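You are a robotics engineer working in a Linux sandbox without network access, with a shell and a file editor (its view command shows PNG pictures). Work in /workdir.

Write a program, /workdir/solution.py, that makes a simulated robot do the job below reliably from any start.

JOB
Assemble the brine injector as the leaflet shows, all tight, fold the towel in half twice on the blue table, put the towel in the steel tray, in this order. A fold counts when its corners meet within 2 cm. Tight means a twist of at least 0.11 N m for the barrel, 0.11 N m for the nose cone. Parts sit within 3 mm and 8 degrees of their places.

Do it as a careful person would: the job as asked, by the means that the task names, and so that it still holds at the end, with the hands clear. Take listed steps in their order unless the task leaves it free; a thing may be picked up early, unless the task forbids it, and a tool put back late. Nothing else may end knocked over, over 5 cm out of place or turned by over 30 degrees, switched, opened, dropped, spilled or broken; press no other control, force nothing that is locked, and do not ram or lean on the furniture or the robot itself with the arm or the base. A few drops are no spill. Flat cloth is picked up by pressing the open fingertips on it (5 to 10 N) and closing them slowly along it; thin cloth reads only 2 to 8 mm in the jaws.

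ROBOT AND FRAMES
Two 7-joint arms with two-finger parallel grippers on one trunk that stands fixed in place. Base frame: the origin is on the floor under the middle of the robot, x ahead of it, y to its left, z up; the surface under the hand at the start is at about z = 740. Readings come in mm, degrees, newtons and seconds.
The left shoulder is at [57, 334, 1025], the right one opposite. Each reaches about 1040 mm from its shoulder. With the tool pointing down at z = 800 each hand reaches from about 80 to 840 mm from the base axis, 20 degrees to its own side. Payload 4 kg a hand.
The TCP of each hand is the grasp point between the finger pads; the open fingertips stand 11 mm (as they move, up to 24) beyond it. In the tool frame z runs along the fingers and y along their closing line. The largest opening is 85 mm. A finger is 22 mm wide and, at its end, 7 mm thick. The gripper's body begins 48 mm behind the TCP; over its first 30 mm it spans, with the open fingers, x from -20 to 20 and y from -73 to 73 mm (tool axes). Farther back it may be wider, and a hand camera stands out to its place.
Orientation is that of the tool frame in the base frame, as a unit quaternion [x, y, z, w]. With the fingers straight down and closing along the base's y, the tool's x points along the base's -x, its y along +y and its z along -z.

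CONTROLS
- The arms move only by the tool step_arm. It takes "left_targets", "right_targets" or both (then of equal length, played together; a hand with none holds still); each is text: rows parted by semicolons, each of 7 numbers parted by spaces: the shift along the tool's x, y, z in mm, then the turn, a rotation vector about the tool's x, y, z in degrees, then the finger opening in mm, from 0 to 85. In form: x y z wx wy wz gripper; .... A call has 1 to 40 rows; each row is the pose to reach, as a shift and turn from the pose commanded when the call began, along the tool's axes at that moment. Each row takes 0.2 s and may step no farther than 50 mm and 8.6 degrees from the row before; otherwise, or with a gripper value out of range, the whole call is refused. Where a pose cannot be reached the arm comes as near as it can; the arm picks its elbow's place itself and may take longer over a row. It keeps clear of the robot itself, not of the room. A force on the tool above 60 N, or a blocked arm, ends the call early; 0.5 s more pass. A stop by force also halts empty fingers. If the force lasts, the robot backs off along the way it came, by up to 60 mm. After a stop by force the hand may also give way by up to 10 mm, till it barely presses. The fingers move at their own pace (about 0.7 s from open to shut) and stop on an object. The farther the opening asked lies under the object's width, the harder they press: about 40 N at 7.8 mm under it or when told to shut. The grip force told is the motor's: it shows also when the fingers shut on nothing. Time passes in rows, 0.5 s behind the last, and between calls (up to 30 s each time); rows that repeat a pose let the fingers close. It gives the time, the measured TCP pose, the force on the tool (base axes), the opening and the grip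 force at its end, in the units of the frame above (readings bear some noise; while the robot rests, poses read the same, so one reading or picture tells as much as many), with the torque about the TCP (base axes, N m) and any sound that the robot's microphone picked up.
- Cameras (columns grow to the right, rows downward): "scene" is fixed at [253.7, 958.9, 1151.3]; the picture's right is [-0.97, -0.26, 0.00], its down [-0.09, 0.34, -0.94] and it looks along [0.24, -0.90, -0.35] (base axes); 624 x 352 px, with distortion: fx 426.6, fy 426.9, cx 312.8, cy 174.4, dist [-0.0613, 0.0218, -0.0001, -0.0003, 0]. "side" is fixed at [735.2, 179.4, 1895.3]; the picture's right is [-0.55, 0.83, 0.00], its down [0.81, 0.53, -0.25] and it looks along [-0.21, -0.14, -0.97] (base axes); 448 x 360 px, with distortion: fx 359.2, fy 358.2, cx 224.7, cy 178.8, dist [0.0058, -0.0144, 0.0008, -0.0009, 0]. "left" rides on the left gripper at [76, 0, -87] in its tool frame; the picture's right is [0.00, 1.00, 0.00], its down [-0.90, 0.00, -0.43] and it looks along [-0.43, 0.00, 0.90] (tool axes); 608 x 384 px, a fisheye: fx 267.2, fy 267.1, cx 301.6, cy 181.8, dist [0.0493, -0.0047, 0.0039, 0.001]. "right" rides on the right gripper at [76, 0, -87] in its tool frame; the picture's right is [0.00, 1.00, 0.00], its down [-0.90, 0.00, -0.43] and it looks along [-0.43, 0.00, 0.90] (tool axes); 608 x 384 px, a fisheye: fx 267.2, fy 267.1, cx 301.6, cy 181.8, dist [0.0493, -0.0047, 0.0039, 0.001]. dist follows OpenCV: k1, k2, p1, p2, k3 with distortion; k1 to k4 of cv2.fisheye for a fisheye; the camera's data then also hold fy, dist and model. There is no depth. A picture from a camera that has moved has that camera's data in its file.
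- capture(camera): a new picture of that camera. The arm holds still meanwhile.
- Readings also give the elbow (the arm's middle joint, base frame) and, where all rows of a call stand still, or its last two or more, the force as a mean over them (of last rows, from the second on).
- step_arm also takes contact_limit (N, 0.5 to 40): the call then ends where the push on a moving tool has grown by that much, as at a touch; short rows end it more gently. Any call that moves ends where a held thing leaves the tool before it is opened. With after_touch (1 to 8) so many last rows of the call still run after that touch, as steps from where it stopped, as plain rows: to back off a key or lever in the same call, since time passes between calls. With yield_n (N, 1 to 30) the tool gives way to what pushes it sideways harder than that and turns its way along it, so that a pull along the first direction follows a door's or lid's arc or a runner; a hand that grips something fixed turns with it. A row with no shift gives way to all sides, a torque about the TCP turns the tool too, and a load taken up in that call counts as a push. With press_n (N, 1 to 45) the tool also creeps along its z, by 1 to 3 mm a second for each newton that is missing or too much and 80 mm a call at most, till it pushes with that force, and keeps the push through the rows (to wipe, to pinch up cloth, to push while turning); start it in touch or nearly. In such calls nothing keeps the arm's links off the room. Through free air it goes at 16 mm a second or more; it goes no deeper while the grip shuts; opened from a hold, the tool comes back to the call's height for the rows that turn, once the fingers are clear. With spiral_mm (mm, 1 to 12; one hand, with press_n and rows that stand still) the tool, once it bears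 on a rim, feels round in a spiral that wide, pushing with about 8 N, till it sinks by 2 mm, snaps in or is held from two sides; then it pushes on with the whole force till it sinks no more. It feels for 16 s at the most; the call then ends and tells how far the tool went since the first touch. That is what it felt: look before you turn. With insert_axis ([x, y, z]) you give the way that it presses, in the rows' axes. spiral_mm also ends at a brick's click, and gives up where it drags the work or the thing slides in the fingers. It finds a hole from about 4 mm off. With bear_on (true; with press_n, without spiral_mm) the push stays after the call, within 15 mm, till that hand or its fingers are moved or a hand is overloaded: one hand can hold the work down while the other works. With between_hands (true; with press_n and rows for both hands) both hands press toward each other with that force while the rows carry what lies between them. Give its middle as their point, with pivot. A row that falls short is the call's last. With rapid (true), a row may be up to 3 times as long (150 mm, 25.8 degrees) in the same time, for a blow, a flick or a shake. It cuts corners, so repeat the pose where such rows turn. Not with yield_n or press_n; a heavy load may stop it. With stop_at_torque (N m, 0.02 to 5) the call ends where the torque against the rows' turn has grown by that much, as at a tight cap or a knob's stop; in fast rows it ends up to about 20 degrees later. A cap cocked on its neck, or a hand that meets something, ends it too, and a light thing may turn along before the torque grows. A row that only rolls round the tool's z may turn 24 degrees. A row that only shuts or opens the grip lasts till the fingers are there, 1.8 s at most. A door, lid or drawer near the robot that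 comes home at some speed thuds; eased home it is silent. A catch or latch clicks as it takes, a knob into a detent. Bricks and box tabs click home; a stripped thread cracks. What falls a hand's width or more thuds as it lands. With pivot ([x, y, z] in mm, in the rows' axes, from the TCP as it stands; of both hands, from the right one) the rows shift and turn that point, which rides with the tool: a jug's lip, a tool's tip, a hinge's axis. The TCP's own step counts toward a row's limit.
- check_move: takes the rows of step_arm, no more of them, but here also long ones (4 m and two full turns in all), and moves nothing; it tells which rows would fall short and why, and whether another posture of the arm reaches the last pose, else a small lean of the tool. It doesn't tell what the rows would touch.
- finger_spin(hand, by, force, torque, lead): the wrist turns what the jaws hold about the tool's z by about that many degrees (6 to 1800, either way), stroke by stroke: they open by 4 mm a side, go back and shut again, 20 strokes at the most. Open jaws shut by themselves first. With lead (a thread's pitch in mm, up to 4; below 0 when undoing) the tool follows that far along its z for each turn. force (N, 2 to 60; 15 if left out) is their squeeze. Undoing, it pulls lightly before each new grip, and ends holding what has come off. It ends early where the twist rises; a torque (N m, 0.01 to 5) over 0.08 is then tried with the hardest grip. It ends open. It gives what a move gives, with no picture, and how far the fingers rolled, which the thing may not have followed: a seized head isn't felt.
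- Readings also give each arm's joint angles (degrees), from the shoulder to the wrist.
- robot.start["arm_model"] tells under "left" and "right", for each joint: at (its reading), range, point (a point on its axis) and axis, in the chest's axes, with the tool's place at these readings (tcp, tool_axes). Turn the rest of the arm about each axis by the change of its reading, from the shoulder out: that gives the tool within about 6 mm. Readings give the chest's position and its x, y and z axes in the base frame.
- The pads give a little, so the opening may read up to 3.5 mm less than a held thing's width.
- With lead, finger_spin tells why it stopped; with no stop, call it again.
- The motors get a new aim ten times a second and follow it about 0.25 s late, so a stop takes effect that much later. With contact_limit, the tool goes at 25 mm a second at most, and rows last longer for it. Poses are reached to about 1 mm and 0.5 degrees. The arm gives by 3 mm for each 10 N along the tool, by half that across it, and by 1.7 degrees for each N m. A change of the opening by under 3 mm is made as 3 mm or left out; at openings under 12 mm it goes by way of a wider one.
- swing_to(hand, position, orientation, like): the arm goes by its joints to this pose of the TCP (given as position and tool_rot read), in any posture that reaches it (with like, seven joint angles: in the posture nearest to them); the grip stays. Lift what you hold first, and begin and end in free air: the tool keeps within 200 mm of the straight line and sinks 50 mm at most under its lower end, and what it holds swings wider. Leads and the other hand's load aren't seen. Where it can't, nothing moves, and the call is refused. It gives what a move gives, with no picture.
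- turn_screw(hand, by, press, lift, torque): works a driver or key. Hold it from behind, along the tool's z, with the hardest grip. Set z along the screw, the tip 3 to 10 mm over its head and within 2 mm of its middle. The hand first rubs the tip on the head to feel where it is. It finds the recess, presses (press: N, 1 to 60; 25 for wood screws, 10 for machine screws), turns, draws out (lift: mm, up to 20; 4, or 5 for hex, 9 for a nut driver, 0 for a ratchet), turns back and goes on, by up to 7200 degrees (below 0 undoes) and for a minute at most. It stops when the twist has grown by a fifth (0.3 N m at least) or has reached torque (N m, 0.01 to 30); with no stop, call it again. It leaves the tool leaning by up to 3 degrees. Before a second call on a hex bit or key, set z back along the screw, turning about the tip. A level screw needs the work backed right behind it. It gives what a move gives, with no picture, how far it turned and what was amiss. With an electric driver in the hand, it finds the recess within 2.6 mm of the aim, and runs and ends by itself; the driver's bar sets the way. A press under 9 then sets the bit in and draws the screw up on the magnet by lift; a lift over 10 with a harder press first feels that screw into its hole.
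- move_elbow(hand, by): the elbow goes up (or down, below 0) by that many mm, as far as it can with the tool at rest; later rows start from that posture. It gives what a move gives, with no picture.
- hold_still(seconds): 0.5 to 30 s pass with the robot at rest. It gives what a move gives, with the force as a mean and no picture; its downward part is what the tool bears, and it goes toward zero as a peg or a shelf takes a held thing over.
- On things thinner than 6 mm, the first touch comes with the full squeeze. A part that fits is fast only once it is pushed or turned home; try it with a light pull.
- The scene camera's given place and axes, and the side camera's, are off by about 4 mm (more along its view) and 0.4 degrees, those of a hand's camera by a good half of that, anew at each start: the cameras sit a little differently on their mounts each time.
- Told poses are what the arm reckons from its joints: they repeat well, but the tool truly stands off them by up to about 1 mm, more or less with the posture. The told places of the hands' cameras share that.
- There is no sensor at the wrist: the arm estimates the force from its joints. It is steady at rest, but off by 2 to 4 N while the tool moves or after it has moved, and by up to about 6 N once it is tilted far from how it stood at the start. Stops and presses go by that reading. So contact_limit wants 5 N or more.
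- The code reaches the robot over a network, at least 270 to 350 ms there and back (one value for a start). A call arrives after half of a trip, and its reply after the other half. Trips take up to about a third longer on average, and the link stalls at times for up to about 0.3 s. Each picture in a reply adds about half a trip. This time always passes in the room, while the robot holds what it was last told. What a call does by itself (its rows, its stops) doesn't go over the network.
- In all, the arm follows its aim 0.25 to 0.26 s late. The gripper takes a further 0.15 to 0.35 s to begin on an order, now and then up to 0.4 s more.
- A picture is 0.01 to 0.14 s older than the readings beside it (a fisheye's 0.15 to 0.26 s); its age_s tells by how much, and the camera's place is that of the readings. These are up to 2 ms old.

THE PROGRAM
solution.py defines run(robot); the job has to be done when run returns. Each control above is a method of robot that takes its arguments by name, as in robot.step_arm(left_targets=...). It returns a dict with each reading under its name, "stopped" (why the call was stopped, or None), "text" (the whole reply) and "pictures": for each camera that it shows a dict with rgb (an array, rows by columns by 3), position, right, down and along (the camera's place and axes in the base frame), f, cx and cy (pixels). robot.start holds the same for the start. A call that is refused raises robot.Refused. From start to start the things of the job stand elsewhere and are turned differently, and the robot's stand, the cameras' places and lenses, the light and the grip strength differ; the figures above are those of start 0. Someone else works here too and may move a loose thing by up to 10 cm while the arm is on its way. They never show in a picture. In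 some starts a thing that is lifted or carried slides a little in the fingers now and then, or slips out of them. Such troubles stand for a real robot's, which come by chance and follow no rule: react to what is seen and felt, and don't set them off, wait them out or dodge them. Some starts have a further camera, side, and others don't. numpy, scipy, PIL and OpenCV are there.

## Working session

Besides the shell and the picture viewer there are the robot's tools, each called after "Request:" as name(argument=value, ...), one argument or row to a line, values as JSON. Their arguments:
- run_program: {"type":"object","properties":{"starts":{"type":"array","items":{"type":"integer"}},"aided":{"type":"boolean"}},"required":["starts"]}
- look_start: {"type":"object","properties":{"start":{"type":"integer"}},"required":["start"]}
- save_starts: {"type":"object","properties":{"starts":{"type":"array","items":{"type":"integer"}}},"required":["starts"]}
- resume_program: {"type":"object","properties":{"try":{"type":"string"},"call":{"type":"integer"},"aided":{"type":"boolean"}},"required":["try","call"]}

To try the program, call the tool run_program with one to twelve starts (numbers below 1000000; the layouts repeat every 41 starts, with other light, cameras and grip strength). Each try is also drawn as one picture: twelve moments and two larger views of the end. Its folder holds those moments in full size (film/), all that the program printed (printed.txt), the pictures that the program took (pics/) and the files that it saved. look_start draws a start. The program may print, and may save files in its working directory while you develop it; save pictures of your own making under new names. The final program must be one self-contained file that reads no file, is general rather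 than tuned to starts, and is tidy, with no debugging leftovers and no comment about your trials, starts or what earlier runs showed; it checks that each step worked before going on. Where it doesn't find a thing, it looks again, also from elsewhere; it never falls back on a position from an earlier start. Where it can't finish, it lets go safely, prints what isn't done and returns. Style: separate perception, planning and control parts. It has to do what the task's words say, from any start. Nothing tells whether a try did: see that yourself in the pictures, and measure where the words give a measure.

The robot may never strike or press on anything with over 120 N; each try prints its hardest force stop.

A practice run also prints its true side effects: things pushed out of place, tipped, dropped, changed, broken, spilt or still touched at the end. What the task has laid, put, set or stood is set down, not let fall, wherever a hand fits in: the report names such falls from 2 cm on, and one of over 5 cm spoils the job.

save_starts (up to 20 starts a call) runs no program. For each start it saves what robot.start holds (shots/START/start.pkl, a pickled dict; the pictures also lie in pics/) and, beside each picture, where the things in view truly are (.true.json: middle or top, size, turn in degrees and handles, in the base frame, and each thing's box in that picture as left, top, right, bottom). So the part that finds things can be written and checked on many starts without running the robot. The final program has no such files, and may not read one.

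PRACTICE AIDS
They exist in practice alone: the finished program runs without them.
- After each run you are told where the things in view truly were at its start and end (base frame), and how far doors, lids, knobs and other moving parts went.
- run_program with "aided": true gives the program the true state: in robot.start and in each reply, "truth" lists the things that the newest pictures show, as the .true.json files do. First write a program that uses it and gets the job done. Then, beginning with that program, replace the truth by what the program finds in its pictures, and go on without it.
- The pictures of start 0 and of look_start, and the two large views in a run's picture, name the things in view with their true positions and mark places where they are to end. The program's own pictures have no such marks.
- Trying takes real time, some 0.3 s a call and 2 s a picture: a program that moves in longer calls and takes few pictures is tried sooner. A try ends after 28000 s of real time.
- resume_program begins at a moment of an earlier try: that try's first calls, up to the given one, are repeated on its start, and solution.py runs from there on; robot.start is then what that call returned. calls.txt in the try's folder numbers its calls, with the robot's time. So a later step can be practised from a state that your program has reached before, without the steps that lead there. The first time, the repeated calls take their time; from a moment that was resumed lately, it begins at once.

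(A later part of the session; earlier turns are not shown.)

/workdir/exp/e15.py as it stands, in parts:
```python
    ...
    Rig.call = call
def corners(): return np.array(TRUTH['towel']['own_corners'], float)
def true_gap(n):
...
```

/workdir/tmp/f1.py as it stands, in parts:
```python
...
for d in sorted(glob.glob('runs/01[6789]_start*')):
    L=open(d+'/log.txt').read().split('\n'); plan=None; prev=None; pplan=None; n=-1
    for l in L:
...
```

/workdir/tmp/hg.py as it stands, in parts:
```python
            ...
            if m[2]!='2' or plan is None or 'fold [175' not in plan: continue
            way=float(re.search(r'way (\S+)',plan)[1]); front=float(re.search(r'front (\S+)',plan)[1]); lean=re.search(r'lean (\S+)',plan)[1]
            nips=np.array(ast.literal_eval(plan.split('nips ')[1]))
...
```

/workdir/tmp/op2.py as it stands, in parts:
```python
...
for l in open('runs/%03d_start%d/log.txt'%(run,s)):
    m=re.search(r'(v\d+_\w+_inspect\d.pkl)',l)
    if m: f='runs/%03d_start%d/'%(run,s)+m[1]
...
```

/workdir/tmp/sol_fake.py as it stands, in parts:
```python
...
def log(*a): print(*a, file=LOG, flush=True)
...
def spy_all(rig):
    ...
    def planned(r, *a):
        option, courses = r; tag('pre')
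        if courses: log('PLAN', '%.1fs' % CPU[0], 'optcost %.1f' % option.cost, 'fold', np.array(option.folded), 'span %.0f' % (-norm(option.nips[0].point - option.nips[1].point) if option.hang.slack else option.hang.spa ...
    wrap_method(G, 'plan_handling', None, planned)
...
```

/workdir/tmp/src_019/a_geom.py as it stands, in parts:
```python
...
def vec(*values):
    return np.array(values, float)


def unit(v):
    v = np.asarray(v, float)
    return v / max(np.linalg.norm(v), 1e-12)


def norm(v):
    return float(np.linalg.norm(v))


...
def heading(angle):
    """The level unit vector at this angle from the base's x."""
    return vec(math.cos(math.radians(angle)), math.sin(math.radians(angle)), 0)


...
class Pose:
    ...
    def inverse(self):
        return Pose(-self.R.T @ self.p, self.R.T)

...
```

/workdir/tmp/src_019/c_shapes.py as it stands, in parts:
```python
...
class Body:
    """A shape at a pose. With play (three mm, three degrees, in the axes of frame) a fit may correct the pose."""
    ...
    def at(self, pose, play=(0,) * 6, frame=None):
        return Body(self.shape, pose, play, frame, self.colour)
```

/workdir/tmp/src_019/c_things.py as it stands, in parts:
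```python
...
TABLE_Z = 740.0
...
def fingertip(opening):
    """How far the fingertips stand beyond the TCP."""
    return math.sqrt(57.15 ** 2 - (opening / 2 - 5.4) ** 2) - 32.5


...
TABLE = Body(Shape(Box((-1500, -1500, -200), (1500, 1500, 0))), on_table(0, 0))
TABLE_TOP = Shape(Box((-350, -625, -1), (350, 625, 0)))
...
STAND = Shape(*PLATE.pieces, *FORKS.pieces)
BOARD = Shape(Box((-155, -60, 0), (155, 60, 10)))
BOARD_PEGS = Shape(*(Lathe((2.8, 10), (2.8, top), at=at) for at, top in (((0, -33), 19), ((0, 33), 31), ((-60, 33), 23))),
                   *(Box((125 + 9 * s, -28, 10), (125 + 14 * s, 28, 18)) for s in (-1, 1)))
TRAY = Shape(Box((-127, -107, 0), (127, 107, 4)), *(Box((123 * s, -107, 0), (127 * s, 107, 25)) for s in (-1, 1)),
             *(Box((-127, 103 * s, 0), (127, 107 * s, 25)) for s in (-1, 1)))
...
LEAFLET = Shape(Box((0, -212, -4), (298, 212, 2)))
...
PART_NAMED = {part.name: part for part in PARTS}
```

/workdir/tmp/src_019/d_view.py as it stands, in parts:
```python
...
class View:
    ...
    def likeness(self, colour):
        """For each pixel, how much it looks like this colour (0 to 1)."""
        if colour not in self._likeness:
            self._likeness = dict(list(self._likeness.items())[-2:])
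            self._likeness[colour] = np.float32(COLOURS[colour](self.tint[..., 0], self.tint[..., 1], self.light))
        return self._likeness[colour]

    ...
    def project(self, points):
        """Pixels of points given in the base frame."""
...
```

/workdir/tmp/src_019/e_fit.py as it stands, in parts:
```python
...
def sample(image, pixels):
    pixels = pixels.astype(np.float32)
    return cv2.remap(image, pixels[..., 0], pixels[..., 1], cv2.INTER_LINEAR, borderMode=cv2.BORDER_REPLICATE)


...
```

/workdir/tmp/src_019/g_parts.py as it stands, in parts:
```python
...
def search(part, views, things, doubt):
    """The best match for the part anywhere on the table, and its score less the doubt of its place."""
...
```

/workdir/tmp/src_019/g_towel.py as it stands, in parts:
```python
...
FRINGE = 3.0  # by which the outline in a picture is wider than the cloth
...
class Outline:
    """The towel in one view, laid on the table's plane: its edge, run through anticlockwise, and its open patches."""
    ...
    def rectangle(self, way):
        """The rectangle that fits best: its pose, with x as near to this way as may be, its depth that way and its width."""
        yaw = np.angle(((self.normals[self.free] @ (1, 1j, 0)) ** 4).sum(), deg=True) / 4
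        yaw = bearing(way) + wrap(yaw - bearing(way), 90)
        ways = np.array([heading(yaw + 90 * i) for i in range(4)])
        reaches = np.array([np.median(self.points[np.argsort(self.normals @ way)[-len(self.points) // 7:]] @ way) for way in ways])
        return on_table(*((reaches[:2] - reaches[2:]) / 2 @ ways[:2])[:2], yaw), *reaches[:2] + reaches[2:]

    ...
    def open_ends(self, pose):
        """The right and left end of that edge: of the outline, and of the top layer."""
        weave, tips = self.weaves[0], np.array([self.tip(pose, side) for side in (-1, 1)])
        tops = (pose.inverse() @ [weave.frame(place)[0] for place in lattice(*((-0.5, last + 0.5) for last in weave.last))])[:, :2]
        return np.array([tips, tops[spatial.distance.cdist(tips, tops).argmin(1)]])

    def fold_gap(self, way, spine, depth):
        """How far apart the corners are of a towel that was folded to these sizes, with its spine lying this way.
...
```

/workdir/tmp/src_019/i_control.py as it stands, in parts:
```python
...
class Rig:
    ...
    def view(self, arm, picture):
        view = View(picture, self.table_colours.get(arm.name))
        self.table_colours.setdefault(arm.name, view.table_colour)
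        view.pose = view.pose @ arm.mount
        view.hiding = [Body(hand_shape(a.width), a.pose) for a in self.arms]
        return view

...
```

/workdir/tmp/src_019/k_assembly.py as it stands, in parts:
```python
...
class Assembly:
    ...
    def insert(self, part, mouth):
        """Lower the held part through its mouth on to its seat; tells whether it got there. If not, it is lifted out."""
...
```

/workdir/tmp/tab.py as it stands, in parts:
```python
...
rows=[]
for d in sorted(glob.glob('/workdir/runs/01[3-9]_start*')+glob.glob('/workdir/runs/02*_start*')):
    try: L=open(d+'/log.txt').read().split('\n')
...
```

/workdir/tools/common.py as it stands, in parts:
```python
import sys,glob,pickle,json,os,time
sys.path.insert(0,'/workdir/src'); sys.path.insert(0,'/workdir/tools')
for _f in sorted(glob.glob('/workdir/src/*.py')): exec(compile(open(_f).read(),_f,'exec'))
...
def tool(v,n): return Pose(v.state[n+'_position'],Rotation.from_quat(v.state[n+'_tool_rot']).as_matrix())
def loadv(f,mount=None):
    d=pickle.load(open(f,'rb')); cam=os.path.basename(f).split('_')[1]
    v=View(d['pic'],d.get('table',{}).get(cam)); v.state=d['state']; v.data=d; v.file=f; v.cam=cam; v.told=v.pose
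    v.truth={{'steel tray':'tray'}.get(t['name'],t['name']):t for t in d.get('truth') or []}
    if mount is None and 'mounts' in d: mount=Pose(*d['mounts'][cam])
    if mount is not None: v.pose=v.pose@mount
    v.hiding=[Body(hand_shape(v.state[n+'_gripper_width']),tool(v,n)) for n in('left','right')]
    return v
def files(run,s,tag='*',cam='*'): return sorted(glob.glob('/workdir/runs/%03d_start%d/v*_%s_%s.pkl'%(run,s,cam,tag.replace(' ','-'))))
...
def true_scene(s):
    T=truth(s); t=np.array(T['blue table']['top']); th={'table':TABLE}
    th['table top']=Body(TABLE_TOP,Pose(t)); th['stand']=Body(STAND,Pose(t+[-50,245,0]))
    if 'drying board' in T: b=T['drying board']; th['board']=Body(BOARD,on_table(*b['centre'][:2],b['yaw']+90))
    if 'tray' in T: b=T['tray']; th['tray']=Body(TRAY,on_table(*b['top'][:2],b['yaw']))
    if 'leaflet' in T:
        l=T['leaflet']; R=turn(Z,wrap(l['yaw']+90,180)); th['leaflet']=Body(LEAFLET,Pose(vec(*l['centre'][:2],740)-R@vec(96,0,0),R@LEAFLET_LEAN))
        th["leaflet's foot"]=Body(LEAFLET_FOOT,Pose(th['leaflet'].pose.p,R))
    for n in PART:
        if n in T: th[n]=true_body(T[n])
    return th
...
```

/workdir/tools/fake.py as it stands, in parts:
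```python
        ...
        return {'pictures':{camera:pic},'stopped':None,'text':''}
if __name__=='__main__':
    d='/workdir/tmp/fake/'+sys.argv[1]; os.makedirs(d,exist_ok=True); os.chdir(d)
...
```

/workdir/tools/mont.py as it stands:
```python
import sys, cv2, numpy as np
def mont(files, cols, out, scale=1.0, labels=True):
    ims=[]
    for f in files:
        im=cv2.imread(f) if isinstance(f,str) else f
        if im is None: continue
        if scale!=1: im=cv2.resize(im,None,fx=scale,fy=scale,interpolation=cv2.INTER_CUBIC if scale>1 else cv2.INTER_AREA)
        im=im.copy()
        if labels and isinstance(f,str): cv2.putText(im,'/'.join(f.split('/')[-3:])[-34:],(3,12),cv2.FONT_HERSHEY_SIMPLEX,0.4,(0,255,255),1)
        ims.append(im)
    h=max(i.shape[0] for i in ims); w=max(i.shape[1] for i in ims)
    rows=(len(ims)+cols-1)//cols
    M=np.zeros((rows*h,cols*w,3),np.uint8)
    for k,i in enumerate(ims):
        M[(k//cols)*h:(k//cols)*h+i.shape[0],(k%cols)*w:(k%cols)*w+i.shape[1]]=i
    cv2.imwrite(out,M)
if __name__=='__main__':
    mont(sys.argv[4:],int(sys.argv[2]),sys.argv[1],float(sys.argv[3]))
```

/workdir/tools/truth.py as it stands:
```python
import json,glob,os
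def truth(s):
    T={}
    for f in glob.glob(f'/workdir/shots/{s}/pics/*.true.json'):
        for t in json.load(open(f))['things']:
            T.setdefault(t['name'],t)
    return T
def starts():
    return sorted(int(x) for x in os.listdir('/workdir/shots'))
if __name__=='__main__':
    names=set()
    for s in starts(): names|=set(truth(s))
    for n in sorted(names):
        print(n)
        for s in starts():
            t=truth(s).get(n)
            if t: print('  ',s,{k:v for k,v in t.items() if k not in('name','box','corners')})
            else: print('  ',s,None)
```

```bash
cd /workdir; cat > tmp/f2b.py <<'E'
import sys; sys.path.insert(0,'/workdir/tools')
from common import *
import re,ast
SH={'stand':STAND,'board':BOARD,'pegs':BOARD_PEGS,'tray':TRAY,'leaflet':LEAFLET,'table top':TABLE_TOP}
def things_of(v):
    th={'table':TABLE}
    for k,(p,R) in v.data['things'].items():
        if k in PART_NAMED: th[k]=PART_NAMED[k].at(Pose(p,R))
        elif k in SH: th[k]=Body(SH[k],Pose(p,R))
    return th
def cases(folds):
  for d in sorted(glob.glob('/workdir/runs/01[6-9]_start*')+glob.glob('/workdir/runs/02*_start*')):
    plan=None
    for l in open(d+'/log.txt'):
        m=re.search(r'(v\d+_\w+_inspect\d.pkl)',l)
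        if m: last=m[1]
        if l.startswith('PLAN'): plan=l
        if l.startswith('LOOK') and plan:
            if 'folds %d'%folds in l: yield d[14:].replace('_start',':'),d+'/'+last,float(re.search(r'way (\S+)',plan)[1]),'CARRY' in plan
            plan=None
if __name__=='__main__':
  for name,f,way,stow in cases(2):
    v=loadv(f); th=things_of(v); c=np.array(v.truth['towel']['own_corners'],float)
    o=Outline(v,th,np.array(v.truth['towel']['centre'],float)); g=max(norm((a-b)[:2]) for a in c for b in c)
    if g>60 or not o.weaves: continue
    pose,deep,wide=o.rectangle(heading(way)); tips,tops=o.open_ends(pose); cc=pose.inverse()@c; cc=cc[np.argsort(cc[:,2])]
    k=int(cc[0,1]>0)
    print(name,'stow'*stow,'true %.0f est %.0f'%(g,o.fold_gap(heading(way),175,145)),'deep %.0f wide %.0f'%(deep,wide),'span %.0f'%(np.ptp(tips[:,1])-175),'dp',(deep/2-FRINGE-tips[[k,1-k],0]-145).round(),'unc',((tops-tips)*[1,2*k-1])[k].round(),(tops-tips)[1-k].round(),'| corners',' '.join('%d,%d,%d'%tuple(x) for x in (cc-[*tips[k],0])*[1,2*k-1,1]))
E
python tmp/f2b.py | sort -t' ' -k4,4n
```

```text
018:40 stow true 7 est 33 deep 133 wide 184 span 6 dp [-16. -19.] unc [3. 0.] [ -5. -22.] | corners -2,-6,5 -3,-6,7 0,0,14 0,-1,15
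018:40  true 9 est 8 deep 152 wide 185 span 7 dp [ 2. -0.] unc [ 3. -1.] [  1. -24.] | corners 0,-8,1 5,-5,1 0,-1,7 3,0,8
018:40 stow true 12 est 48 deep 125 wide 180 span 7 dp [-24. -26.] unc [  5. -40.] [ -6. -23.] | corners -4,-7,5 -6,-8,5 2,0,12 1,-3,14
017:48  true 13 est 7 deep 153 wide 184 span 5 dp [3. 1.] unc [ 2. -3.] [  2. -19.] | corners 11,2,1 4,-1,1 0,-1,1 2,-4,4
018:40 stow true 13 est 27 deep 133 wide 184 span 5 dp [-13. -19.] unc [ 1. -3.] [  1. -22.] | corners -2,-6,1 -5,-11,1 2,0,6 0,-3,8
018:53  true 13 est 16 deep 159 wide 183 span 2 dp [8. 6.] unc [11.  1.] [  6. -21.] | corners 1,-9,4 0,-2,6 11,0,7 9,0,11
018:53 stow true 13 est 12 deep 147 wide 183 span 3 dp [-1. -3.] unc [12. -0.] [  7. -28.] | corners 4,-3,8 0,-9,8 -2,-5,10 10,-3,14
018:53 stow true 14 est 72 deep 138 wide 184 span 2 dp [ -9. -15.] unc [85.  6.] [ 69. -20.] | corners 2,-3,2 -2,-5,3 0,-1,4 11,-2,8
017:12 stow true 15 est 27 deep 132 wide 181 span -5 dp [-15. -13.] unc [ 3. -3.] [  7. -19.] | corners 9,0,5 11,-10,6 -2,-9,9 3,0,11
017:79 stow true 15 est 26 deep 136 wide 183 span 9 dp [-12. -15.] unc [10. -9.] [ 7. 21.] | corners 0,0,5 1,0,7 0,-7,13 8,-10,14
017:38 stow true 16 est 52 deep 120 wide 180 span 4 dp [-26. -28.] unc [-1. -8.] [-1. 15.] | corners 2,-6,5 6,-6,6 5,-1,7 2,-17,10
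017:38  true 17 est 13 deep 153 wide 185 span 7 dp [5. 2.] unc [ 5. -7.] [ 4. 23.] | corners 3,0,1 12,-2,1 -3,-9,1 6,-13,6
017:79  true 17 est 19 deep 159 wide 186 span 8 dp [9. 5.] unc [14. -2.] [ 7. 22.] | corners 11,3,1 -2,0,1 -2,-6,7 10,-2,10
017:32 stow true 20 est 25 deep 136 wide 179 span 1 dp [-13. -13.] unc [  6. -10.] [  7. -23.] | corners 13,2,5 -1,3,5 17,6,7 7,-8,9
017:48 stow true 24 est 55 deep 119 wide 179 span 2 dp [-28. -30.] unc [ -2. -19.] [ 14. -38.] | corners 3,0,5 2,-2,5 2,-4,8 0,-23,9
018:12  true 24 est 29 deep 162 wide 193 span 21 dp [10.  1.] unc [  4. -17.] [  3. -18.] | corners 19,-7,1 0,0,1 12,-20,5 2,-16,9
017:7  true 27 est 47 deep 172 wide 188 span 13 dp [23. 14.] unc [ 7. -7.] [  2. -29.] | corners 23,4,1 0,-6,1 24,-9,4 27,-6,13
018:40 stow true 27 est 30 deep 129 wide 187 span 8 dp [-14. -22.] unc [ 10. -42.] [  3. -24.] | corners 0,-9,1 -7,-24,1 6,-1,10 4,-4,12
017:18  true 28 est 34 deep 165 wide 186 span 8 dp [16. 13.] unc [  3. -13.] [  4. -19.] | corners 19,2,1 0,-9,1 26,-15,9 24,-2,11
017:40  true 28 est 27 deep 162 wide 189 span 10 dp [12.  8.] unc [ 10. -19.] [ 18. -16.] | corners 25,3,1 0,-1,1 13,-8,8 10,-20,15
017:40 stow true 28 est 24 deep 136 wide 181 span -0 dp [-11. -17.] unc [ 20. -13.] [ 30. -12.] | corners 13,-14,5 0,0,5 22,-3,13 23,-14,24
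019:0  true 28 est 31 deep 162 wide 186 span 8 dp [15.  8.] unc [20.  1.] [  5. -26.] | corners 17,-2,1 13,-9,2 18,0,5 -2,-17,6
017:63  true 29 est 33 deep 165 wide 183 span 4 dp [16.  9.] unc [ 3. -7.] [-18.  21.] | corners -1,-6,1 19,0,1 27,-2,11 27,0,14
017:7 stow true 29 est 24 deep 133 wide 180 span 1 dp [-12. -26.] unc [ 2. -4.] [  5. -20.] | corners 18,1,5 -2,-4,5 25,-4,8 26,-2,17
017:22 stow true 30 est 9 deep 142 wide 186 span 3 dp [ -0. -14.] unc [ 2. -9.] [ 6. 12.] | corners -3,-10,5 19,0,9 26,-3,10 22,-6,14
017:22  true 31 est 25 deep 155 wide 185 span 5 dp [6. 1.] unc [25. -1.] [16. 21.] | corners -2,-7,1 24,1,5 26,1,6 24,1,8
017:32  true 31 est 28 deep 161 wide 187 span 11 dp [13.  8.] unc [14. -6.] [  2. -19.] | corners 24,2,1 -5,-7,1 15,0,2 9,-5,5
019:6  true 34 est 26 deep 161 wide 185 span 2 dp [13.  8.] unc [26.  0.] [ 14. -20.] | corners 30,-13,1 -2,-3,6 20,-3,8 24,-2,16
017:12  true 35 est 14 deep 152 wide 184 span 5 dp [ 1. -0.] unc [12. -7.] [ 5. 18.] | corners 14,-18,1 27,2,1 9,-8,6 -1,-16,7
019:28  true 42 est 51 deep 170 wide 185 span 8 dp [25. 14.] unc [38. -7.] [ 25. -20.] | corners 32,3,1 -2,-15,1 39,-6,5 37,-4,8
017:18 stow true 58 est 26 deep 157 wide 184 span -5 dp [3. 8.] unc [26.  7.] [  5. -26.] | corners 0,-29,5 22,7,5 48,-3,12 44,6,13
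```

```bash
cd /workdir; sed -n 1,110p src/d_view.py; cat > tmp/ov.py <<'E'
import sys; sys.path.insert(0,'/workdir/tools')
from common import *
def reaches(view, hand, inward):
    foot = hand @ (fingertip(0) * Z)
    steps = np.arange(60.0, 160)
    out=[]
    for sign in (1,-1):
        points = vec(*foot[:2], TABLE_Z + 3) + np.arange(-4, 25, 4)[:, None, None] * inward + steps[:, None] * sign * hand.R[:, 1]
        pix=view.project(points)
        cloth = sample(view.likeness("cloth"), pix) > 0.5
        r=60+cloth.cumprod(1).sum(1)
        out.append(r)
    return out
for s in (28,0,16,6,40,81,38,79):
    fs=files(19,s,'lifted')
    for k in range(0,len(fs),2):
        vs=[loadv(f) for f in fs[k:k+2]]
        if len(vs)<2 or vs[0].cam==vs[1].cam: continue
        hands=[tool(v,v.cam) for v in vs]; feet=[h@(fingertip(0)*Z) for h in hands]
        outward=unit(np.cross(feet[1]-feet[0],Z)); c=np.array(vs[0].truth['towel']['own_corners'],float)
        txt=''
        for i in (0,1):
            a,b=reaches(vs[i],hands[i],unit((feet[1-i]-feet[i])*[1,1,0]))
            if hands[i].R[:,1]@outward<0: a,b=b,a
            op=norm(c.mean(0)[:2]-feet[i][:2])<70
            txt+=' | %s %s %3d %3d d %3d ptp %d %d'%(vs[i].cam[0],'open ' if op else 'spine',np.median(a),np.median(b),np.median(a)-np.median(b),np.ptp(a),np.ptp(b))
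            if op: x=(c-feet[i])@outward; tr='true max %3d %3d d %3d mean d %3d'%(x.max(),-x.min(),x.max()+x.min(),x.sum()/2)
        print(s,k//2,tr,txt,[vs[0].state[v.cam+'_gripper_width'] for v in vs])
E
python tmp/ov.py
```

```text
# ---------------------------------------------------------------------------
# Perception: pictures and colours
# ---------------------------------------------------------------------------

TABLE_BLUE = vec(0.55, 0.665, 0.82)


def over(value, level, width):
    """A soft step from 0 to 1 around the level."""
    return np.clip(0.5 + (value - level) / (2 * width), 0, 1)


def under(value, level, width):
    return 1 - over(value, level, width)


def hue_within(u, v, low, high, strength):
    """Tints whose direction in the plane of u and v lies between two angles, and that are at least so strong."""
    off = np.abs(wrap(np.degrees(np.arctan2(v, u)) - (low + high) / 2))
    return under(off, (high - low) / 2, 6) * over(np.hypot(u, v), strength, 0.3 * strength)


# u = log(red / green), v = log(blue / green), light = 1 for white.
COLOURS = {
    "blue": lambda u, v, light: hue_within(u, v, 105, 160, 0.15) * over(light, 0.22, 0.06),
    "wood": lambda u, v, light: hue_within(u, v, -80, -35, 0.14) * under(np.hypot(u, v), 0.52, 0.1),
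    "white": lambda u, v, light: under(np.hypot(u, v), 0.15, 0.06) * over(light, 0.55, 0.15),
    "purple": lambda u, v, light: hue_within(u, v, 30, 100, 0.3) * over(light, 0.11, 0.05),
    "red": lambda u, v, light: hue_within(u, v, -22, 24, 0.36) * over(light, 0.12, 0.05),
    "orange": lambda u, v, light: hue_within(u, v, -59, -26, 0.52) * over(light, 0.2, 0.06),
    "yellow": lambda u, v, light: hue_within(u, v, -102, -69, 0.56) * over(light, 0.22, 0.08),
    "brass": lambda u, v, light: hue_within(u, v, -90, -58, 0.56) * over(light, 0.12, 0.05),
    "green": lambda u, v, light: hue_within(u, v, -178, -108, 0.22) * over(light, 0.13, 0.05),
    "stripe": lambda u, v, light: over(u, 0.28, 0.17),
    "cloth": lambda u, v, light: over(u - v, -0.16, 0.12),
    "black": lambda u, v, light: under(light, 0.46, 0.1) * under(np.hypot(u, v), 0.18, 0.06),
    "steel": lambda u, v, light: under(np.hypot(u, v), 0.16, 0.06) * over(light, 0.25, 0.15),
}
GREYS = ("white", "black", "steel")


def disc(radius):
    return cv2.getStructuringElement(cv2.MORPH_ELLIPSE, (2 * radius + 1,) * 2)


class View:
    """A picture with its camera."""

    def __init__(self, picture, table_colour=None):
        self.hiding = []
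        self.rgb = np.ascontiguousarray(picture["rgb"]).astype(np.uint8)
        axes = np.array([picture["right"], picture["down"], picture["along"]], float).T
        self.pose = Pose(picture["position"], Rotation.from_matrix(axes).as_matrix())
        self.focal = vec(picture["f"], picture.get("fy", picture["f"]))
        self.centre = vec(picture["cx"], picture["cy"])
        self.dist = np.array(picture.get("dist", np.zeros(5)), float)
        self.fisheye = picture.get("model") == "fisheye"
        self.table_colour = self._table_colour(table_colour)
        colours = self.rgb.astype(np.float32) * np.float32(TABLE_BLUE / self.table_colour)
        smooth = cv2.GaussianBlur(colours, (0, 0), 0.8)
        self.light = smooth.mean(2)
        self.tint = np.log((smooth[..., ::2] + 0.02) / (smooth[..., 1:2] + 0.02))
        self.shades = cv2.GaussianBlur(colours, (0, 0), 0.5) @ np.float32([[45, 150, 60], [45, -150, 60], [45, 0, -120]])
        self._likeness = {}

    def _table_colour(self, known):
        """The table's colour in this picture; it sets the white balance and the brightness."""
        pixels = cv2.blur(self.rgb, (5, 5))[::4, ::4].reshape(-1, 3) + 1.0
        pixels = pixels[pixels[:, 1] > 50]
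        tints = np.log(pixels[:, ::2] / pixels[:, 1:2])
        if known is not None:
            near = np.linalg.norm(tints - np.log(known[::2] / known[1]), axis=1) < 0.09
            return known * np.median(pixels[near, 1]) / known[1] if near.sum() > 600 else known
        blueness = tints[:, 1] - tints[:, 0]
        mode = np.median(tints[blueness > np.percentile(blueness, 80)], axis=0)
        for _ in range(5):
            near = np.linalg.norm(tints - mode, axis=1) < 0.1
            mode = tints[near].mean(0)
        return np.median(pixels[near], axis=0)

    def likeness(self, colour):
        """For each pixel, how much it looks like this colour (0 to 1)."""
        if colour not in self._likeness:
            self._likeness = dict(list(self._likeness.items())[-2:])
            self._likeness[colour] = np.float32(COLOURS[colour](self.tint[..., 0], self.tint[..., 1], self.light))
        return self._likeness[colour]

    def silhouette(self, bodies, grow=0):
        """A mask of the pixels that these bodies cover."""
        mask = np.zeros(self.light.shape, np.uint8)
        for body in bodies:
            for piece in body.shape.pieces:
                points = body.pose @ (piece.vertices if body.shape.extent < 70 else piece.skin)
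                depths = (points - self.pose.p) @ self.pose.R[:, 2]
                points = points[depths > np.maximum(0.15 * np.linalg.norm(points - self.pose.p, axis=1), 12)]
                if len(points) > 2:
                    cv2.fillConvexPoly(mask, cv2.convexHull(np.int32(16 * self.project(points))), 1, shift=4)
        return (cv2.dilate(mask, disc(grow)) if grow else mask) > 0

    def without(self, *bodies):
        """This view with whatever these bodies cover left out."""
        view = copy.copy(self)
        view.hiding, view.open_to_view = [*self.hiding, *bodies], self.open_to_view & ~self.silhouette(bodies, 3)
        return view

    def open_to_view(self):
        """A mask of the pixels that show the room rather than a hand."""
        pixels = np.stack(np.meshgrid(*map(np.arange, self.light.shape[::-1])), -1)
28 0 true max 120  91 d  28 mean d  22  | l open  122  96 d  26 ptp 2 2 | r spine 116  95 d  21 ptp 2 0 [3.4, 5.3]
0 0 true max 117  95 d  21 mean d  19  | l open  120 100 d  20 ptp 4 3 | r spine 115 103 d  12 ptp 6 1 [5.2, 6.4]
16 0 true max 119  96 d  23 mean d  21  | l spine 116  99 d  16 ptp 0 6 | r open  118 100 d  18 ptp 3 1 [10.3, 10.0]
16 1 true max 106  95 d  10 mean d  11  | r spine 110  96 d  14 ptp 7 6 | l open  114  97 d  17 ptp 2 2 [4.0, 4.8]
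6 0 true max 114  92 d  21 mean d  14  | l open  116  95 d  20 ptp 1 3 | r spine 114  94 d  20 ptp 2 4 [3.8, 3.5]
40 0 true max 110 107 d   2 mean d   9  | r open  117 109 d   8 ptp 3 11 | l spine 111 104 d   7 ptp 1 2 [4.8, 4.0]
40 1 true max 108 103 d   5 mean d  15  | r open  115 109 d   6 ptp 4 1 | l spine 102 119 d -17 ptp 1 19 [4.3, 10.0]
40 2 true max 107 111 d  -3 mean d   1  | r open  113 112 d   1 ptp 2 1 | l spine 111 117 d  -6 ptp 1 5 [4.0, 3.6]
40 3 true max 108 105 d   3 mean d   8  | r open  115 106 d   9 ptp 2 1 | l spine 110 113 d  -3 ptp 1 4 [10.0, 8.4]
40 4 true max 104 106 d  -1 mean d   5  | r open  112 107 d   5 ptp 2 1 | l spine 111 114 d  -3 ptp 1 6 [6.5, 5.2]
40 5 true max 111 105 d   5 mean d   8  | r open  115 106 d   9 ptp 2 2 | l spine 102 105 d  -3 ptp 1 2 [10.3, 4.3]
40 6 true max 109 104 d   5 mean d  10  | r open  115 104 d  11 ptp 5 2 | l spine  98 101 d  -3 ptp 2 1 [9.6, 5.2]
40 7 true max 112 106 d   5 mean d   9  | r open  116 107 d   9 ptp 5 2 | l spine  97 100 d  -3 ptp 3 1 [10.0, 6.0]
40 8 true max 124 105 d  18 mean d  24  | r open  131 107 d  24 ptp 5 0 | l spine 110 112 d  -2 ptp 3 8 [4.8, 5.2]
40 9 true max 110 104 d   5 mean d  11  | r open  115 108 d   7 ptp 4 2 | l spine  95 114 d -18 ptp 3 16 [6.0, 5.5]
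40 10 true max 102 110 d  -8 mean d  -3  | r open  108 111 d  -3 ptp 3 3 | l spine  97 104 d  -7 ptp 1 2 [10.3, 4.0]
40 11 true max 112 108 d   3 mean d   9  | r open  116 109 d   7 ptp 4 2 | l spine 106 103 d   3 ptp 2 5 [4.3, 5.2]
40 12 true max 113 107 d   5 mean d   9  | r open  118 107 d  10 ptp 3 2 | l spine 107 101 d   6 ptp 2 1 [10.0, 4.8]
40 13 true max 108  98 d   9 mean d  13  | r open  114 104 d  10 ptp 4 5 | l spine  99 118 d -19 ptp 1 24 [6.5, 7.6]
40 14 true max 105  96 d   8 mean d  12  | r open  110 101 d   9 ptp 4 4 | l spine  95 116 d -20 ptp 2 31 [7.2, 8.4]
40 15 true max  95  94 d   0 mean d   1  | l open   98  97 d   1 ptp 2 1 | r spine  98  98 d   0 ptp 0 1 [6.0, 7.6]
40 16 true max 107 104 d   3 mean d   5  | l open  112 107 d   5 ptp 3 2 | r spine 111 100 d  11 ptp 2 2 [6.5, 6.5]
81 0 true max 110 110 d   0 mean d   1  | r open  113 113 d   0 ptp 1 2 | l spine 110 114 d  -4 ptp 1 2 [4.0, 5.9]
81 1 true max  96  93 d   2 mean d   4  | r open   98  96 d   1 ptp 2 3 | l spine  96  97 d  -1 ptp 1 1 [4.9, 4.9]
81 2 true max 102  93 d   9 mean d   8  | r open  104  96 d   8 ptp 1 3 | l spine  96  97 d  -1 ptp 1 2 [4.0, 6.5]
81 3 true max 104  93 d  10 mean d   8  | r open  105  96 d   9 ptp 2 3 | l spine  97  99 d  -2 ptp 1 2 [4.9, 7.2]
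81 4 true max 107  91 d  16 mean d  11  | r open  106  90 d  16 ptp 4 1 | l spine  81  76 d   5 ptp 4 4 [4.0, 5.6]
81 5 true max 105  92 d  12 mean d   7  | r open  103  89 d  14 ptp 4 3 | l spine  80  70 d  10 ptp 4 5 [4.0, 4.3]
81 6 true max 122 105 d  16 mean d  12  | r open  121 107 d  14 ptp 5 1 | l spine  93  92 d   0 ptp 4 35 [2.9, 1.6]
81 7 true max 115  98 d  16 mean d  15  | r open  114  95 d  18 ptp 5 11 | l spine  84  60 d  24 ptp 8 0 [7.2, 2.3]
81 8 true max 126 113 d  12 mean d  13  | r open  124 114 d   9 ptp 3 2 | l spine 106 104 d   2 ptp 4 45 [2.0, 1.6]
81 9 true max 104 104 d   0 mean d   2  | r open  108 108 d   0 ptp 2 3 | l spine 115 115 d   0 ptp 2 3 [4.3, 5.6]
38 0 true max 108 108 d   0 mean d   6  | l open  111 111 d   0 ptp 2 3 | r spine 111 116 d  -5 ptp 1 43 [4.0, 3.2]
38 1 true max 110 108 d   1 mean d   6  | l open  113 110 d   3 ptp 2 3 | r spine 112  98 d  14 ptp 1 3 [7.6, 3.6]
38 2 true max  93  98 d  -4 mean d   2  | l open   97 103 d  -6 ptp 2 2 | r spine  97 113 d -16 ptp 1 14 [9.2, 3.6]
38 3 true max 121  97 d  23 mean d  21  | l open  125 101 d  24 ptp 3 1 | r spine 116  98 d  18 ptp 3 1 [3.6, 4.0]
38 4 true max 119  97 d  22 mean d  26  | l open  126 100 d  26 ptp 1 2 | r spine 130 101 d  29 ptp 1 4 [3.6, 3.6]
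79 0 true max 106 107 d  -1 mean d   0  | l spine 111 103 d   7 ptp 2 1 | r open  111 110 d   1 ptp 3 3 [3.6, 5.6]
79 1 true max 105 102 d   2 mean d   3  | l spine 111 110 d   1 ptp 2 3 | r open  110 109 d   1 ptp 2 4 [3.2, 5.6]
79 2 true max 105 105 d   0 mean d   0  | l spine 103 107 d  -4 ptp 1 1 | r open  110 110 d   0 ptp 2 3 [5.6, 4.8]
79 3 true max 105  95 d  10 mean d  11  | l spine  95  94 d   1 ptp 3 1 | r open  108  98 d  10 ptp 3 2 [3.2, 4.4]
79 4 true max 108 107 d   0 mean d   0  | l spine  94  95 d  -1 ptp 2 3 | r open  109 109 d   0 ptp 4 2 [3.2, 5.6]
79 5 true max 104 100 d   4 mean d   2  | l spine  94  94 d   0 ptp 2 2 | r open  103 104 d  -1 ptp 2 2 [3.2, 5.6]
79 6 true max 107  96 d  10 mean d   9  | l spine  81  80 d   1 ptp 6 4 | r open  104  98 d   6 ptp 9 1 [2.8, 7.6]
79 7 true max 115 113 d   2 mean d   0  | l spine 107 107 d   0 ptp 47 2 | r open  115 117 d  -2 ptp 2 2 [1.6, 3.2]
79 8 true max 107 106 d   1 mean d   0  | l spine  81  81 d   0 ptp 6 6 | r open  106 105 d   0 ptp 7 6 [2.4, 4.0]
79 9 true max 105 103 d   2 mean d   4  | l spine  93  94 d  -1 ptp 34 2 | r open  105 106 d  -1 ptp 2 3 [2.0, 6.0]
79 10 true max  98  92 d   6 mean d   9  | l spine  88  78 d  10 ptp 29 20 | r open  101  93 d   8 ptp 1 2 [1.6, 6.8]
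79 11 true max  84  91 d  -6 mean d  -2  | l spine  81  66 d  14 ptp 22 9 | r open   89  90 d  -1 ptp 4 2 [1.6, 4.4]
79 12 true max 102  95 d   7 mean d  11  | l spine  68  60 d   8 ptp 12 41 | r open   97 103 d  -6 ptp 2 4 [0.0, 4.0]
```

```bash
cd /workdir; cat > tmp/ov.py <<'E'
import sys; sys.path.insert(0,'/workdir/tools')
from common import *
def ends(view, foot, outward, inward):
    steps, result = np.arange(40, 170), []
    for way in (outward, -outward):
        pixels = view.project(vec(*foot[:2], TABLE_Z + 4) + np.arange(-4, 29, 4)[:, None, None] * inward + steps[:, None] * way)
        cloth, stripe = (sample(view.likeness(colour), pixels) for colour in ("cloth", "stripe"))
        counts = 30 + (cloth[:, 30:] > 0.5).cumprod(1).sum(1)
        red = np.median([row[count - np.arange(1, 43)] for row, count in zip(stripe, np.maximum(counts,43))], axis=0)
        w=np.convolve(red,np.ones(7)/7,'same')
        result.append((40+np.median(counts), red, w[10:].argmax()+10))
    return result
for s in (28,0,16,6,40,81,38,79):
    fs=files(19,s,'lifted')
    for k in range(0,len(fs),2):
        vs=[loadv(f) for f in fs[k:k+2]]
        if len(vs)<2 or vs[0].cam==vs[1].cam: continue
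        hands=[tool(v,v.cam) for v in vs]; feet=[h@(fingertip(0)*Z) for h in hands]
        outward=unit(np.cross(feet[1]-feet[0],Z)); c=np.array(vs[0].truth['towel']['own_corners'],float)
        i=int(norm(c.mean(0)[:2]-feet[1][:2])<70)
        r=ends(vs[i],feet[i],outward,unit((feet[1-i]-feet[i])*[1,1,0])); x=(c-feet[i])@outward
        txt=''
        for sg,(reach,red,pk) in zip((1,-1),r):
            m=x*sg>0; o=np.argsort(-c[m,2]); top,bot=(x[m]*sg)[o]
            txt+=' | true top %3d bot %3d seen %3d pk %2d '%(top,bot,reach,pk)+''.join(' .:-=+*#%@'[min(int(q*10),9)] for q in red)
        print('%2d %2d'%(s,k//2),txt)
E
python tmp/ov.py
```

```text
28  0  | true top 109 bot 120 seen 122 pk 32                            +%@@@@@@@*:     | true top  91 bot  91 seen  95 pk 19                -@@@@@@@@-                 
 0  0  | true top 109 bot 117 seen 120 pk 27                       .*@@@@@@@@#.         | true top  95 bot  92 seen  99 pk 22                 .+@@@@@@@@@-              
16  0  | true top 119 bot 114 seen 118 pk 22                   =@@@@@@@@=               | true top  96 bot  96 seen  98 pk 21                  +@@@@@@@%.               
16  1  | true top 106 bot  92 seen 113 pk 21                 :%@@@@@@@@*=               | true top  95 bot  79 seen  96 pk 22                  -@@@@@@@@@%:             
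 6  0  | true top  97 bot 114 seen 116 pk 25                     .*@@@@@@@=             | true top  90 bot  92 seen  94 pk 20                 =@@@@@@@@#.               
40  0  | true top 110 bot 109 seen 116 pk 22                  .#@@@@@@@#:               | true top 107 bot  93 seen 109 pk 30                          -@@@@@@@@@@@*    
40  1  | true top 108 bot 108 seen 114 pk 22                  -@@@@@@@@*                | true top 103 bot  83 seen 108 pk 30                         .*@@@@@@@@@#      
40  2  | true top 104 bot 107 seen 111 pk 22                  :%@@@@@@@=                | true top 111 bot  98 seen 112 pk 28                       .=@@@@@@@@#         
40  3  | true top 107 bot 108 seen 114 pk 22                  :%@@@@@@@+                | true top 105 bot  94 seen 106 pk 26                      +@@@@@@@@%:          
40  4  | true top 104 bot 104 seen 111 pk 22                  :%@@@@@@@+                | true top 106 bot  92 seen 107 pk 29                        .+@@@@@@@@#        
40  5  | true top 108 bot 111 seen 114 pk 22                  =@@@@@@@@@-               | true top 105 bot  96 seen 106 pk 24                     *@@@@@@@@@=           
40  6  | true top 109 bot 109 seen 115 pk 22                  =%@@@@@@@#                | true top  93 bot 104 seen 103 pk 26                      -@@@@@@@@%.          
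40  7  | true top 112 bot 108 seen 115 pk 22                  :%@@@@@@@+                | true top 106 bot  95 seen 105 pk 26                     .:*@@@@@@@@=          
40  8  | true top 124 bot 121 seen 130 pk 22                  :%@@@@@@@#:               | true top  91 bot 105 seen 106 pk 28                        :%@@@@@@@%.        
40  9  | true top 110 bot 105 seen 114 pk 22                  .#@@@@@@@@:               | true top  87 bot 104 seen 107 pk 28                        .*@@@@@@@@@:       
40 10  | true top 102 bot  96 seen 107 pk 22                  :@@@@@@@@=                | true top  94 bot 110 seen 110 pk 31                           *@@@@@@@@@*.    
40 11  | true top 112 bot 107 seen 116 pk 22                  -%@@@@@@@=                | true top  92 bot 108 seen 107 pk 31                           =@@@@@@@@%.     
40 12  | true top 113 bot 109 seen 117 pk 22                  =@@@@@@@@:                | true top  95 bot 107 seen 106 pk 27                       -*@@@@@@@@@-        
40 13  | true top 108 bot 106 seen 113 pk 22                  -@@@@@@@@+                | true top  89 bot  98 seen 104 pk 24                     #@@@@@@@@-            
40 14  | true top 105 bot 103 seen 109 pk 22                  :@@@@@@@@+                | true top  96 bot  88 seen 101 pk 23                    -@@@@@@@@+             
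40 15  | true top  95 bot  92 seen  97 pk 21                 .*@@@@@@@@-                | true top  89 bot  94 seen  97 pk 21                 .#@@@@@@@@=               
40 16  | true top 107 bot 107 seen 110 pk 22                  -@@@@@@@@*                | true top 100 bot 104 seen 106 pk 22                  -@@@@@@@@*               
81  0  | true top 110 bot 110 seen 112 pk 21                 =@@@@@@@@+                 | true top 110 bot 107 seen 113 pk 20                 -@@@@@@@%-                
81  1  | true top  95 bot  96 seen  97 pk 20                .#@@@@@@%:                  | true top  93 bot  88 seen  96 pk 20                 *@@@@@@@@-                
81  2  | true top 102 bot  96 seen 102 pk 24                     +@@@@@@@+              | true top  93 bot  89 seen  96 pk 21                 .#@@@@@@@*                
81  3  | true top 104 bot  96 seen 104 pk 26                      -%@@@@@@@*            | true top  93 bot  90 seen  96 pk 21                 -@@@@@@@@#                
81  4  | true top 107 bot  95 seen 105 pk 31                           .#@@@@@@@*       | true top  91 bot  87 seen  90 pk 21                 .#@@@@@@@*                
81  5  | true top 105 bot  91 seen 103 pk 32                            *@@@@@@@@@*.    | true top  92 bot  90 seen  88 pk 21                 :%@@@@@@@%:               
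81  6  | true top 111 bot 122 seen 120 pk 32                           .#@@@@@@@@*:     | true top 105 bot 101 seen 107 pk 21                 .%@@@@@@@*.               
81  7  | true top 112 bot 115 seen 112 pk 23                    =@@@@@@@@=.             | true top  98 bot  97 seen  95 pk 22                 .+@@@@@@@@*.              
81  8  | true top 125 bot 126 seen 123 pk 22                   +@@@@@@@=                | true top 113 bot 111 seen 114 pk 21                 -%@@@@@@@@*.              
81  9  | true top 104 bot  95 seen 107 pk 19               .#@@@@@@%.                   | true top  89 bot 104 seen 109 pk 30                         .+@@@@@@@@#-      
38  0  | true top 108 bot 106 seen 111 pk 21                 .*@@@@@@%:                 | true top  93 bot 108 seen 110 pk 32                          .*%@@@@@@@@@=    
38  1  | true top 110 bot 108 seen 113 pk 20                 -@@@@@@%:                  | true top  95 bot 108 seen 109 pk 32                             *@@@@@@@@#.   
38  2  | true top  93 bot  91 seen  97 pk 20                 -%@@@@@@#.                 | true top  82 bot  98 seen 102 pk 33                             :%@@@@@@@@@+  
38  3  | true top 121 bot 113 seen 123 pk 26                      =@@@@@@@@%+=.         | true top  97 bot  93 seen 100 pk 22                 .=@@@@@@@@#:              
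38  4  | true top 113 bot 119 seen 124 pk 24                    -#@@@@@@@@:             | true top  82 bot  97 seen 100 pk 32                            .#@@@@@@@@*.   
79  0  | true top 105 bot 106 seen 110 pk 22                  +@@@@@@@@*                | true top 102 bot 107 seen 109 pk 23                    =@@@@@@@@@#:.:         
79  1  | true top 105 bot 104 seen 110 pk 22                  =@@@@@@@@+                | true top  99 bot 102 seen 108 pk 23                   .%@@@@@@@@@@@=+         
79  2  | true top 105 bot 104 seen 109 pk 22                 .+@@@@@@@@#.               | true top 103 bot 105 seen 109 pk 21                  +@@@@@@@@@@#:            
79  3  | true top 105 bot 105 seen 107 pk 21                  +@@@@@@@@%:               | true top  95 bot  93 seen  98 pk 22                 -+@@@@@@@@@@@+            
79  4  | true top 106 bot 108 seen 107 pk 21                  +@@@@@@@%:                | true top 107 bot 106 seen 108 pk 19               -%@@@@@@@@@%-*#:            
79  5  | true top 104 bot  98 seen 103 pk 21                  -@@@@@@@+                 | true top  98 bot 100 seen 103 pk 24                  .:#@@@@@@@@@@=.          
79  6  | true top 107 bot 102 seen 104 pk 22                   +@@@@@@@@@=              | true top  94 bot  96 seen  96 pk 21                 =@@@@@@@@@@*:..           
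79  7  | true top 115 bot 111 seen 114 pk 22                  -@@@@@@@@+                | true top 113 bot 113 seen 116 pk 21                 =@@@@@@@@@@@@@%:          
79  8  | true top 104 bot 107 seen 105 pk 22                  :%@@@@@@@@+               | true top 104 bot 106 seen 104 pk 20                .#@@@@@@@@@@#:             
79  9  | true top 102 bot 105 seen 104 pk 22                  -@@@@@@@@=                | true top  97 bot 103 seen 105 pk 25                     =@@@@@@@@@@@#.        
79 10  | true top  98 bot  98 seen 100 pk 21                  =@@@@@@@@@+               | true top  85 bot  92 seen  92 pk 29                        :#@@@@@@@@@@#=     
79 11  | true top  82 bot  84 seen  88 pk 20                 #@@@@@@@%:                 | true top  80 bot  91 seen  89 pk 31                           -@@@@@@@@@@@@#..
79 12  | true top 102 bot  97 seen  97 pk 21                  =@@@@@@@@@:               | true top  81 bot  95 seen 101 pk 33                            .##@@@@@@@@@%: 
```

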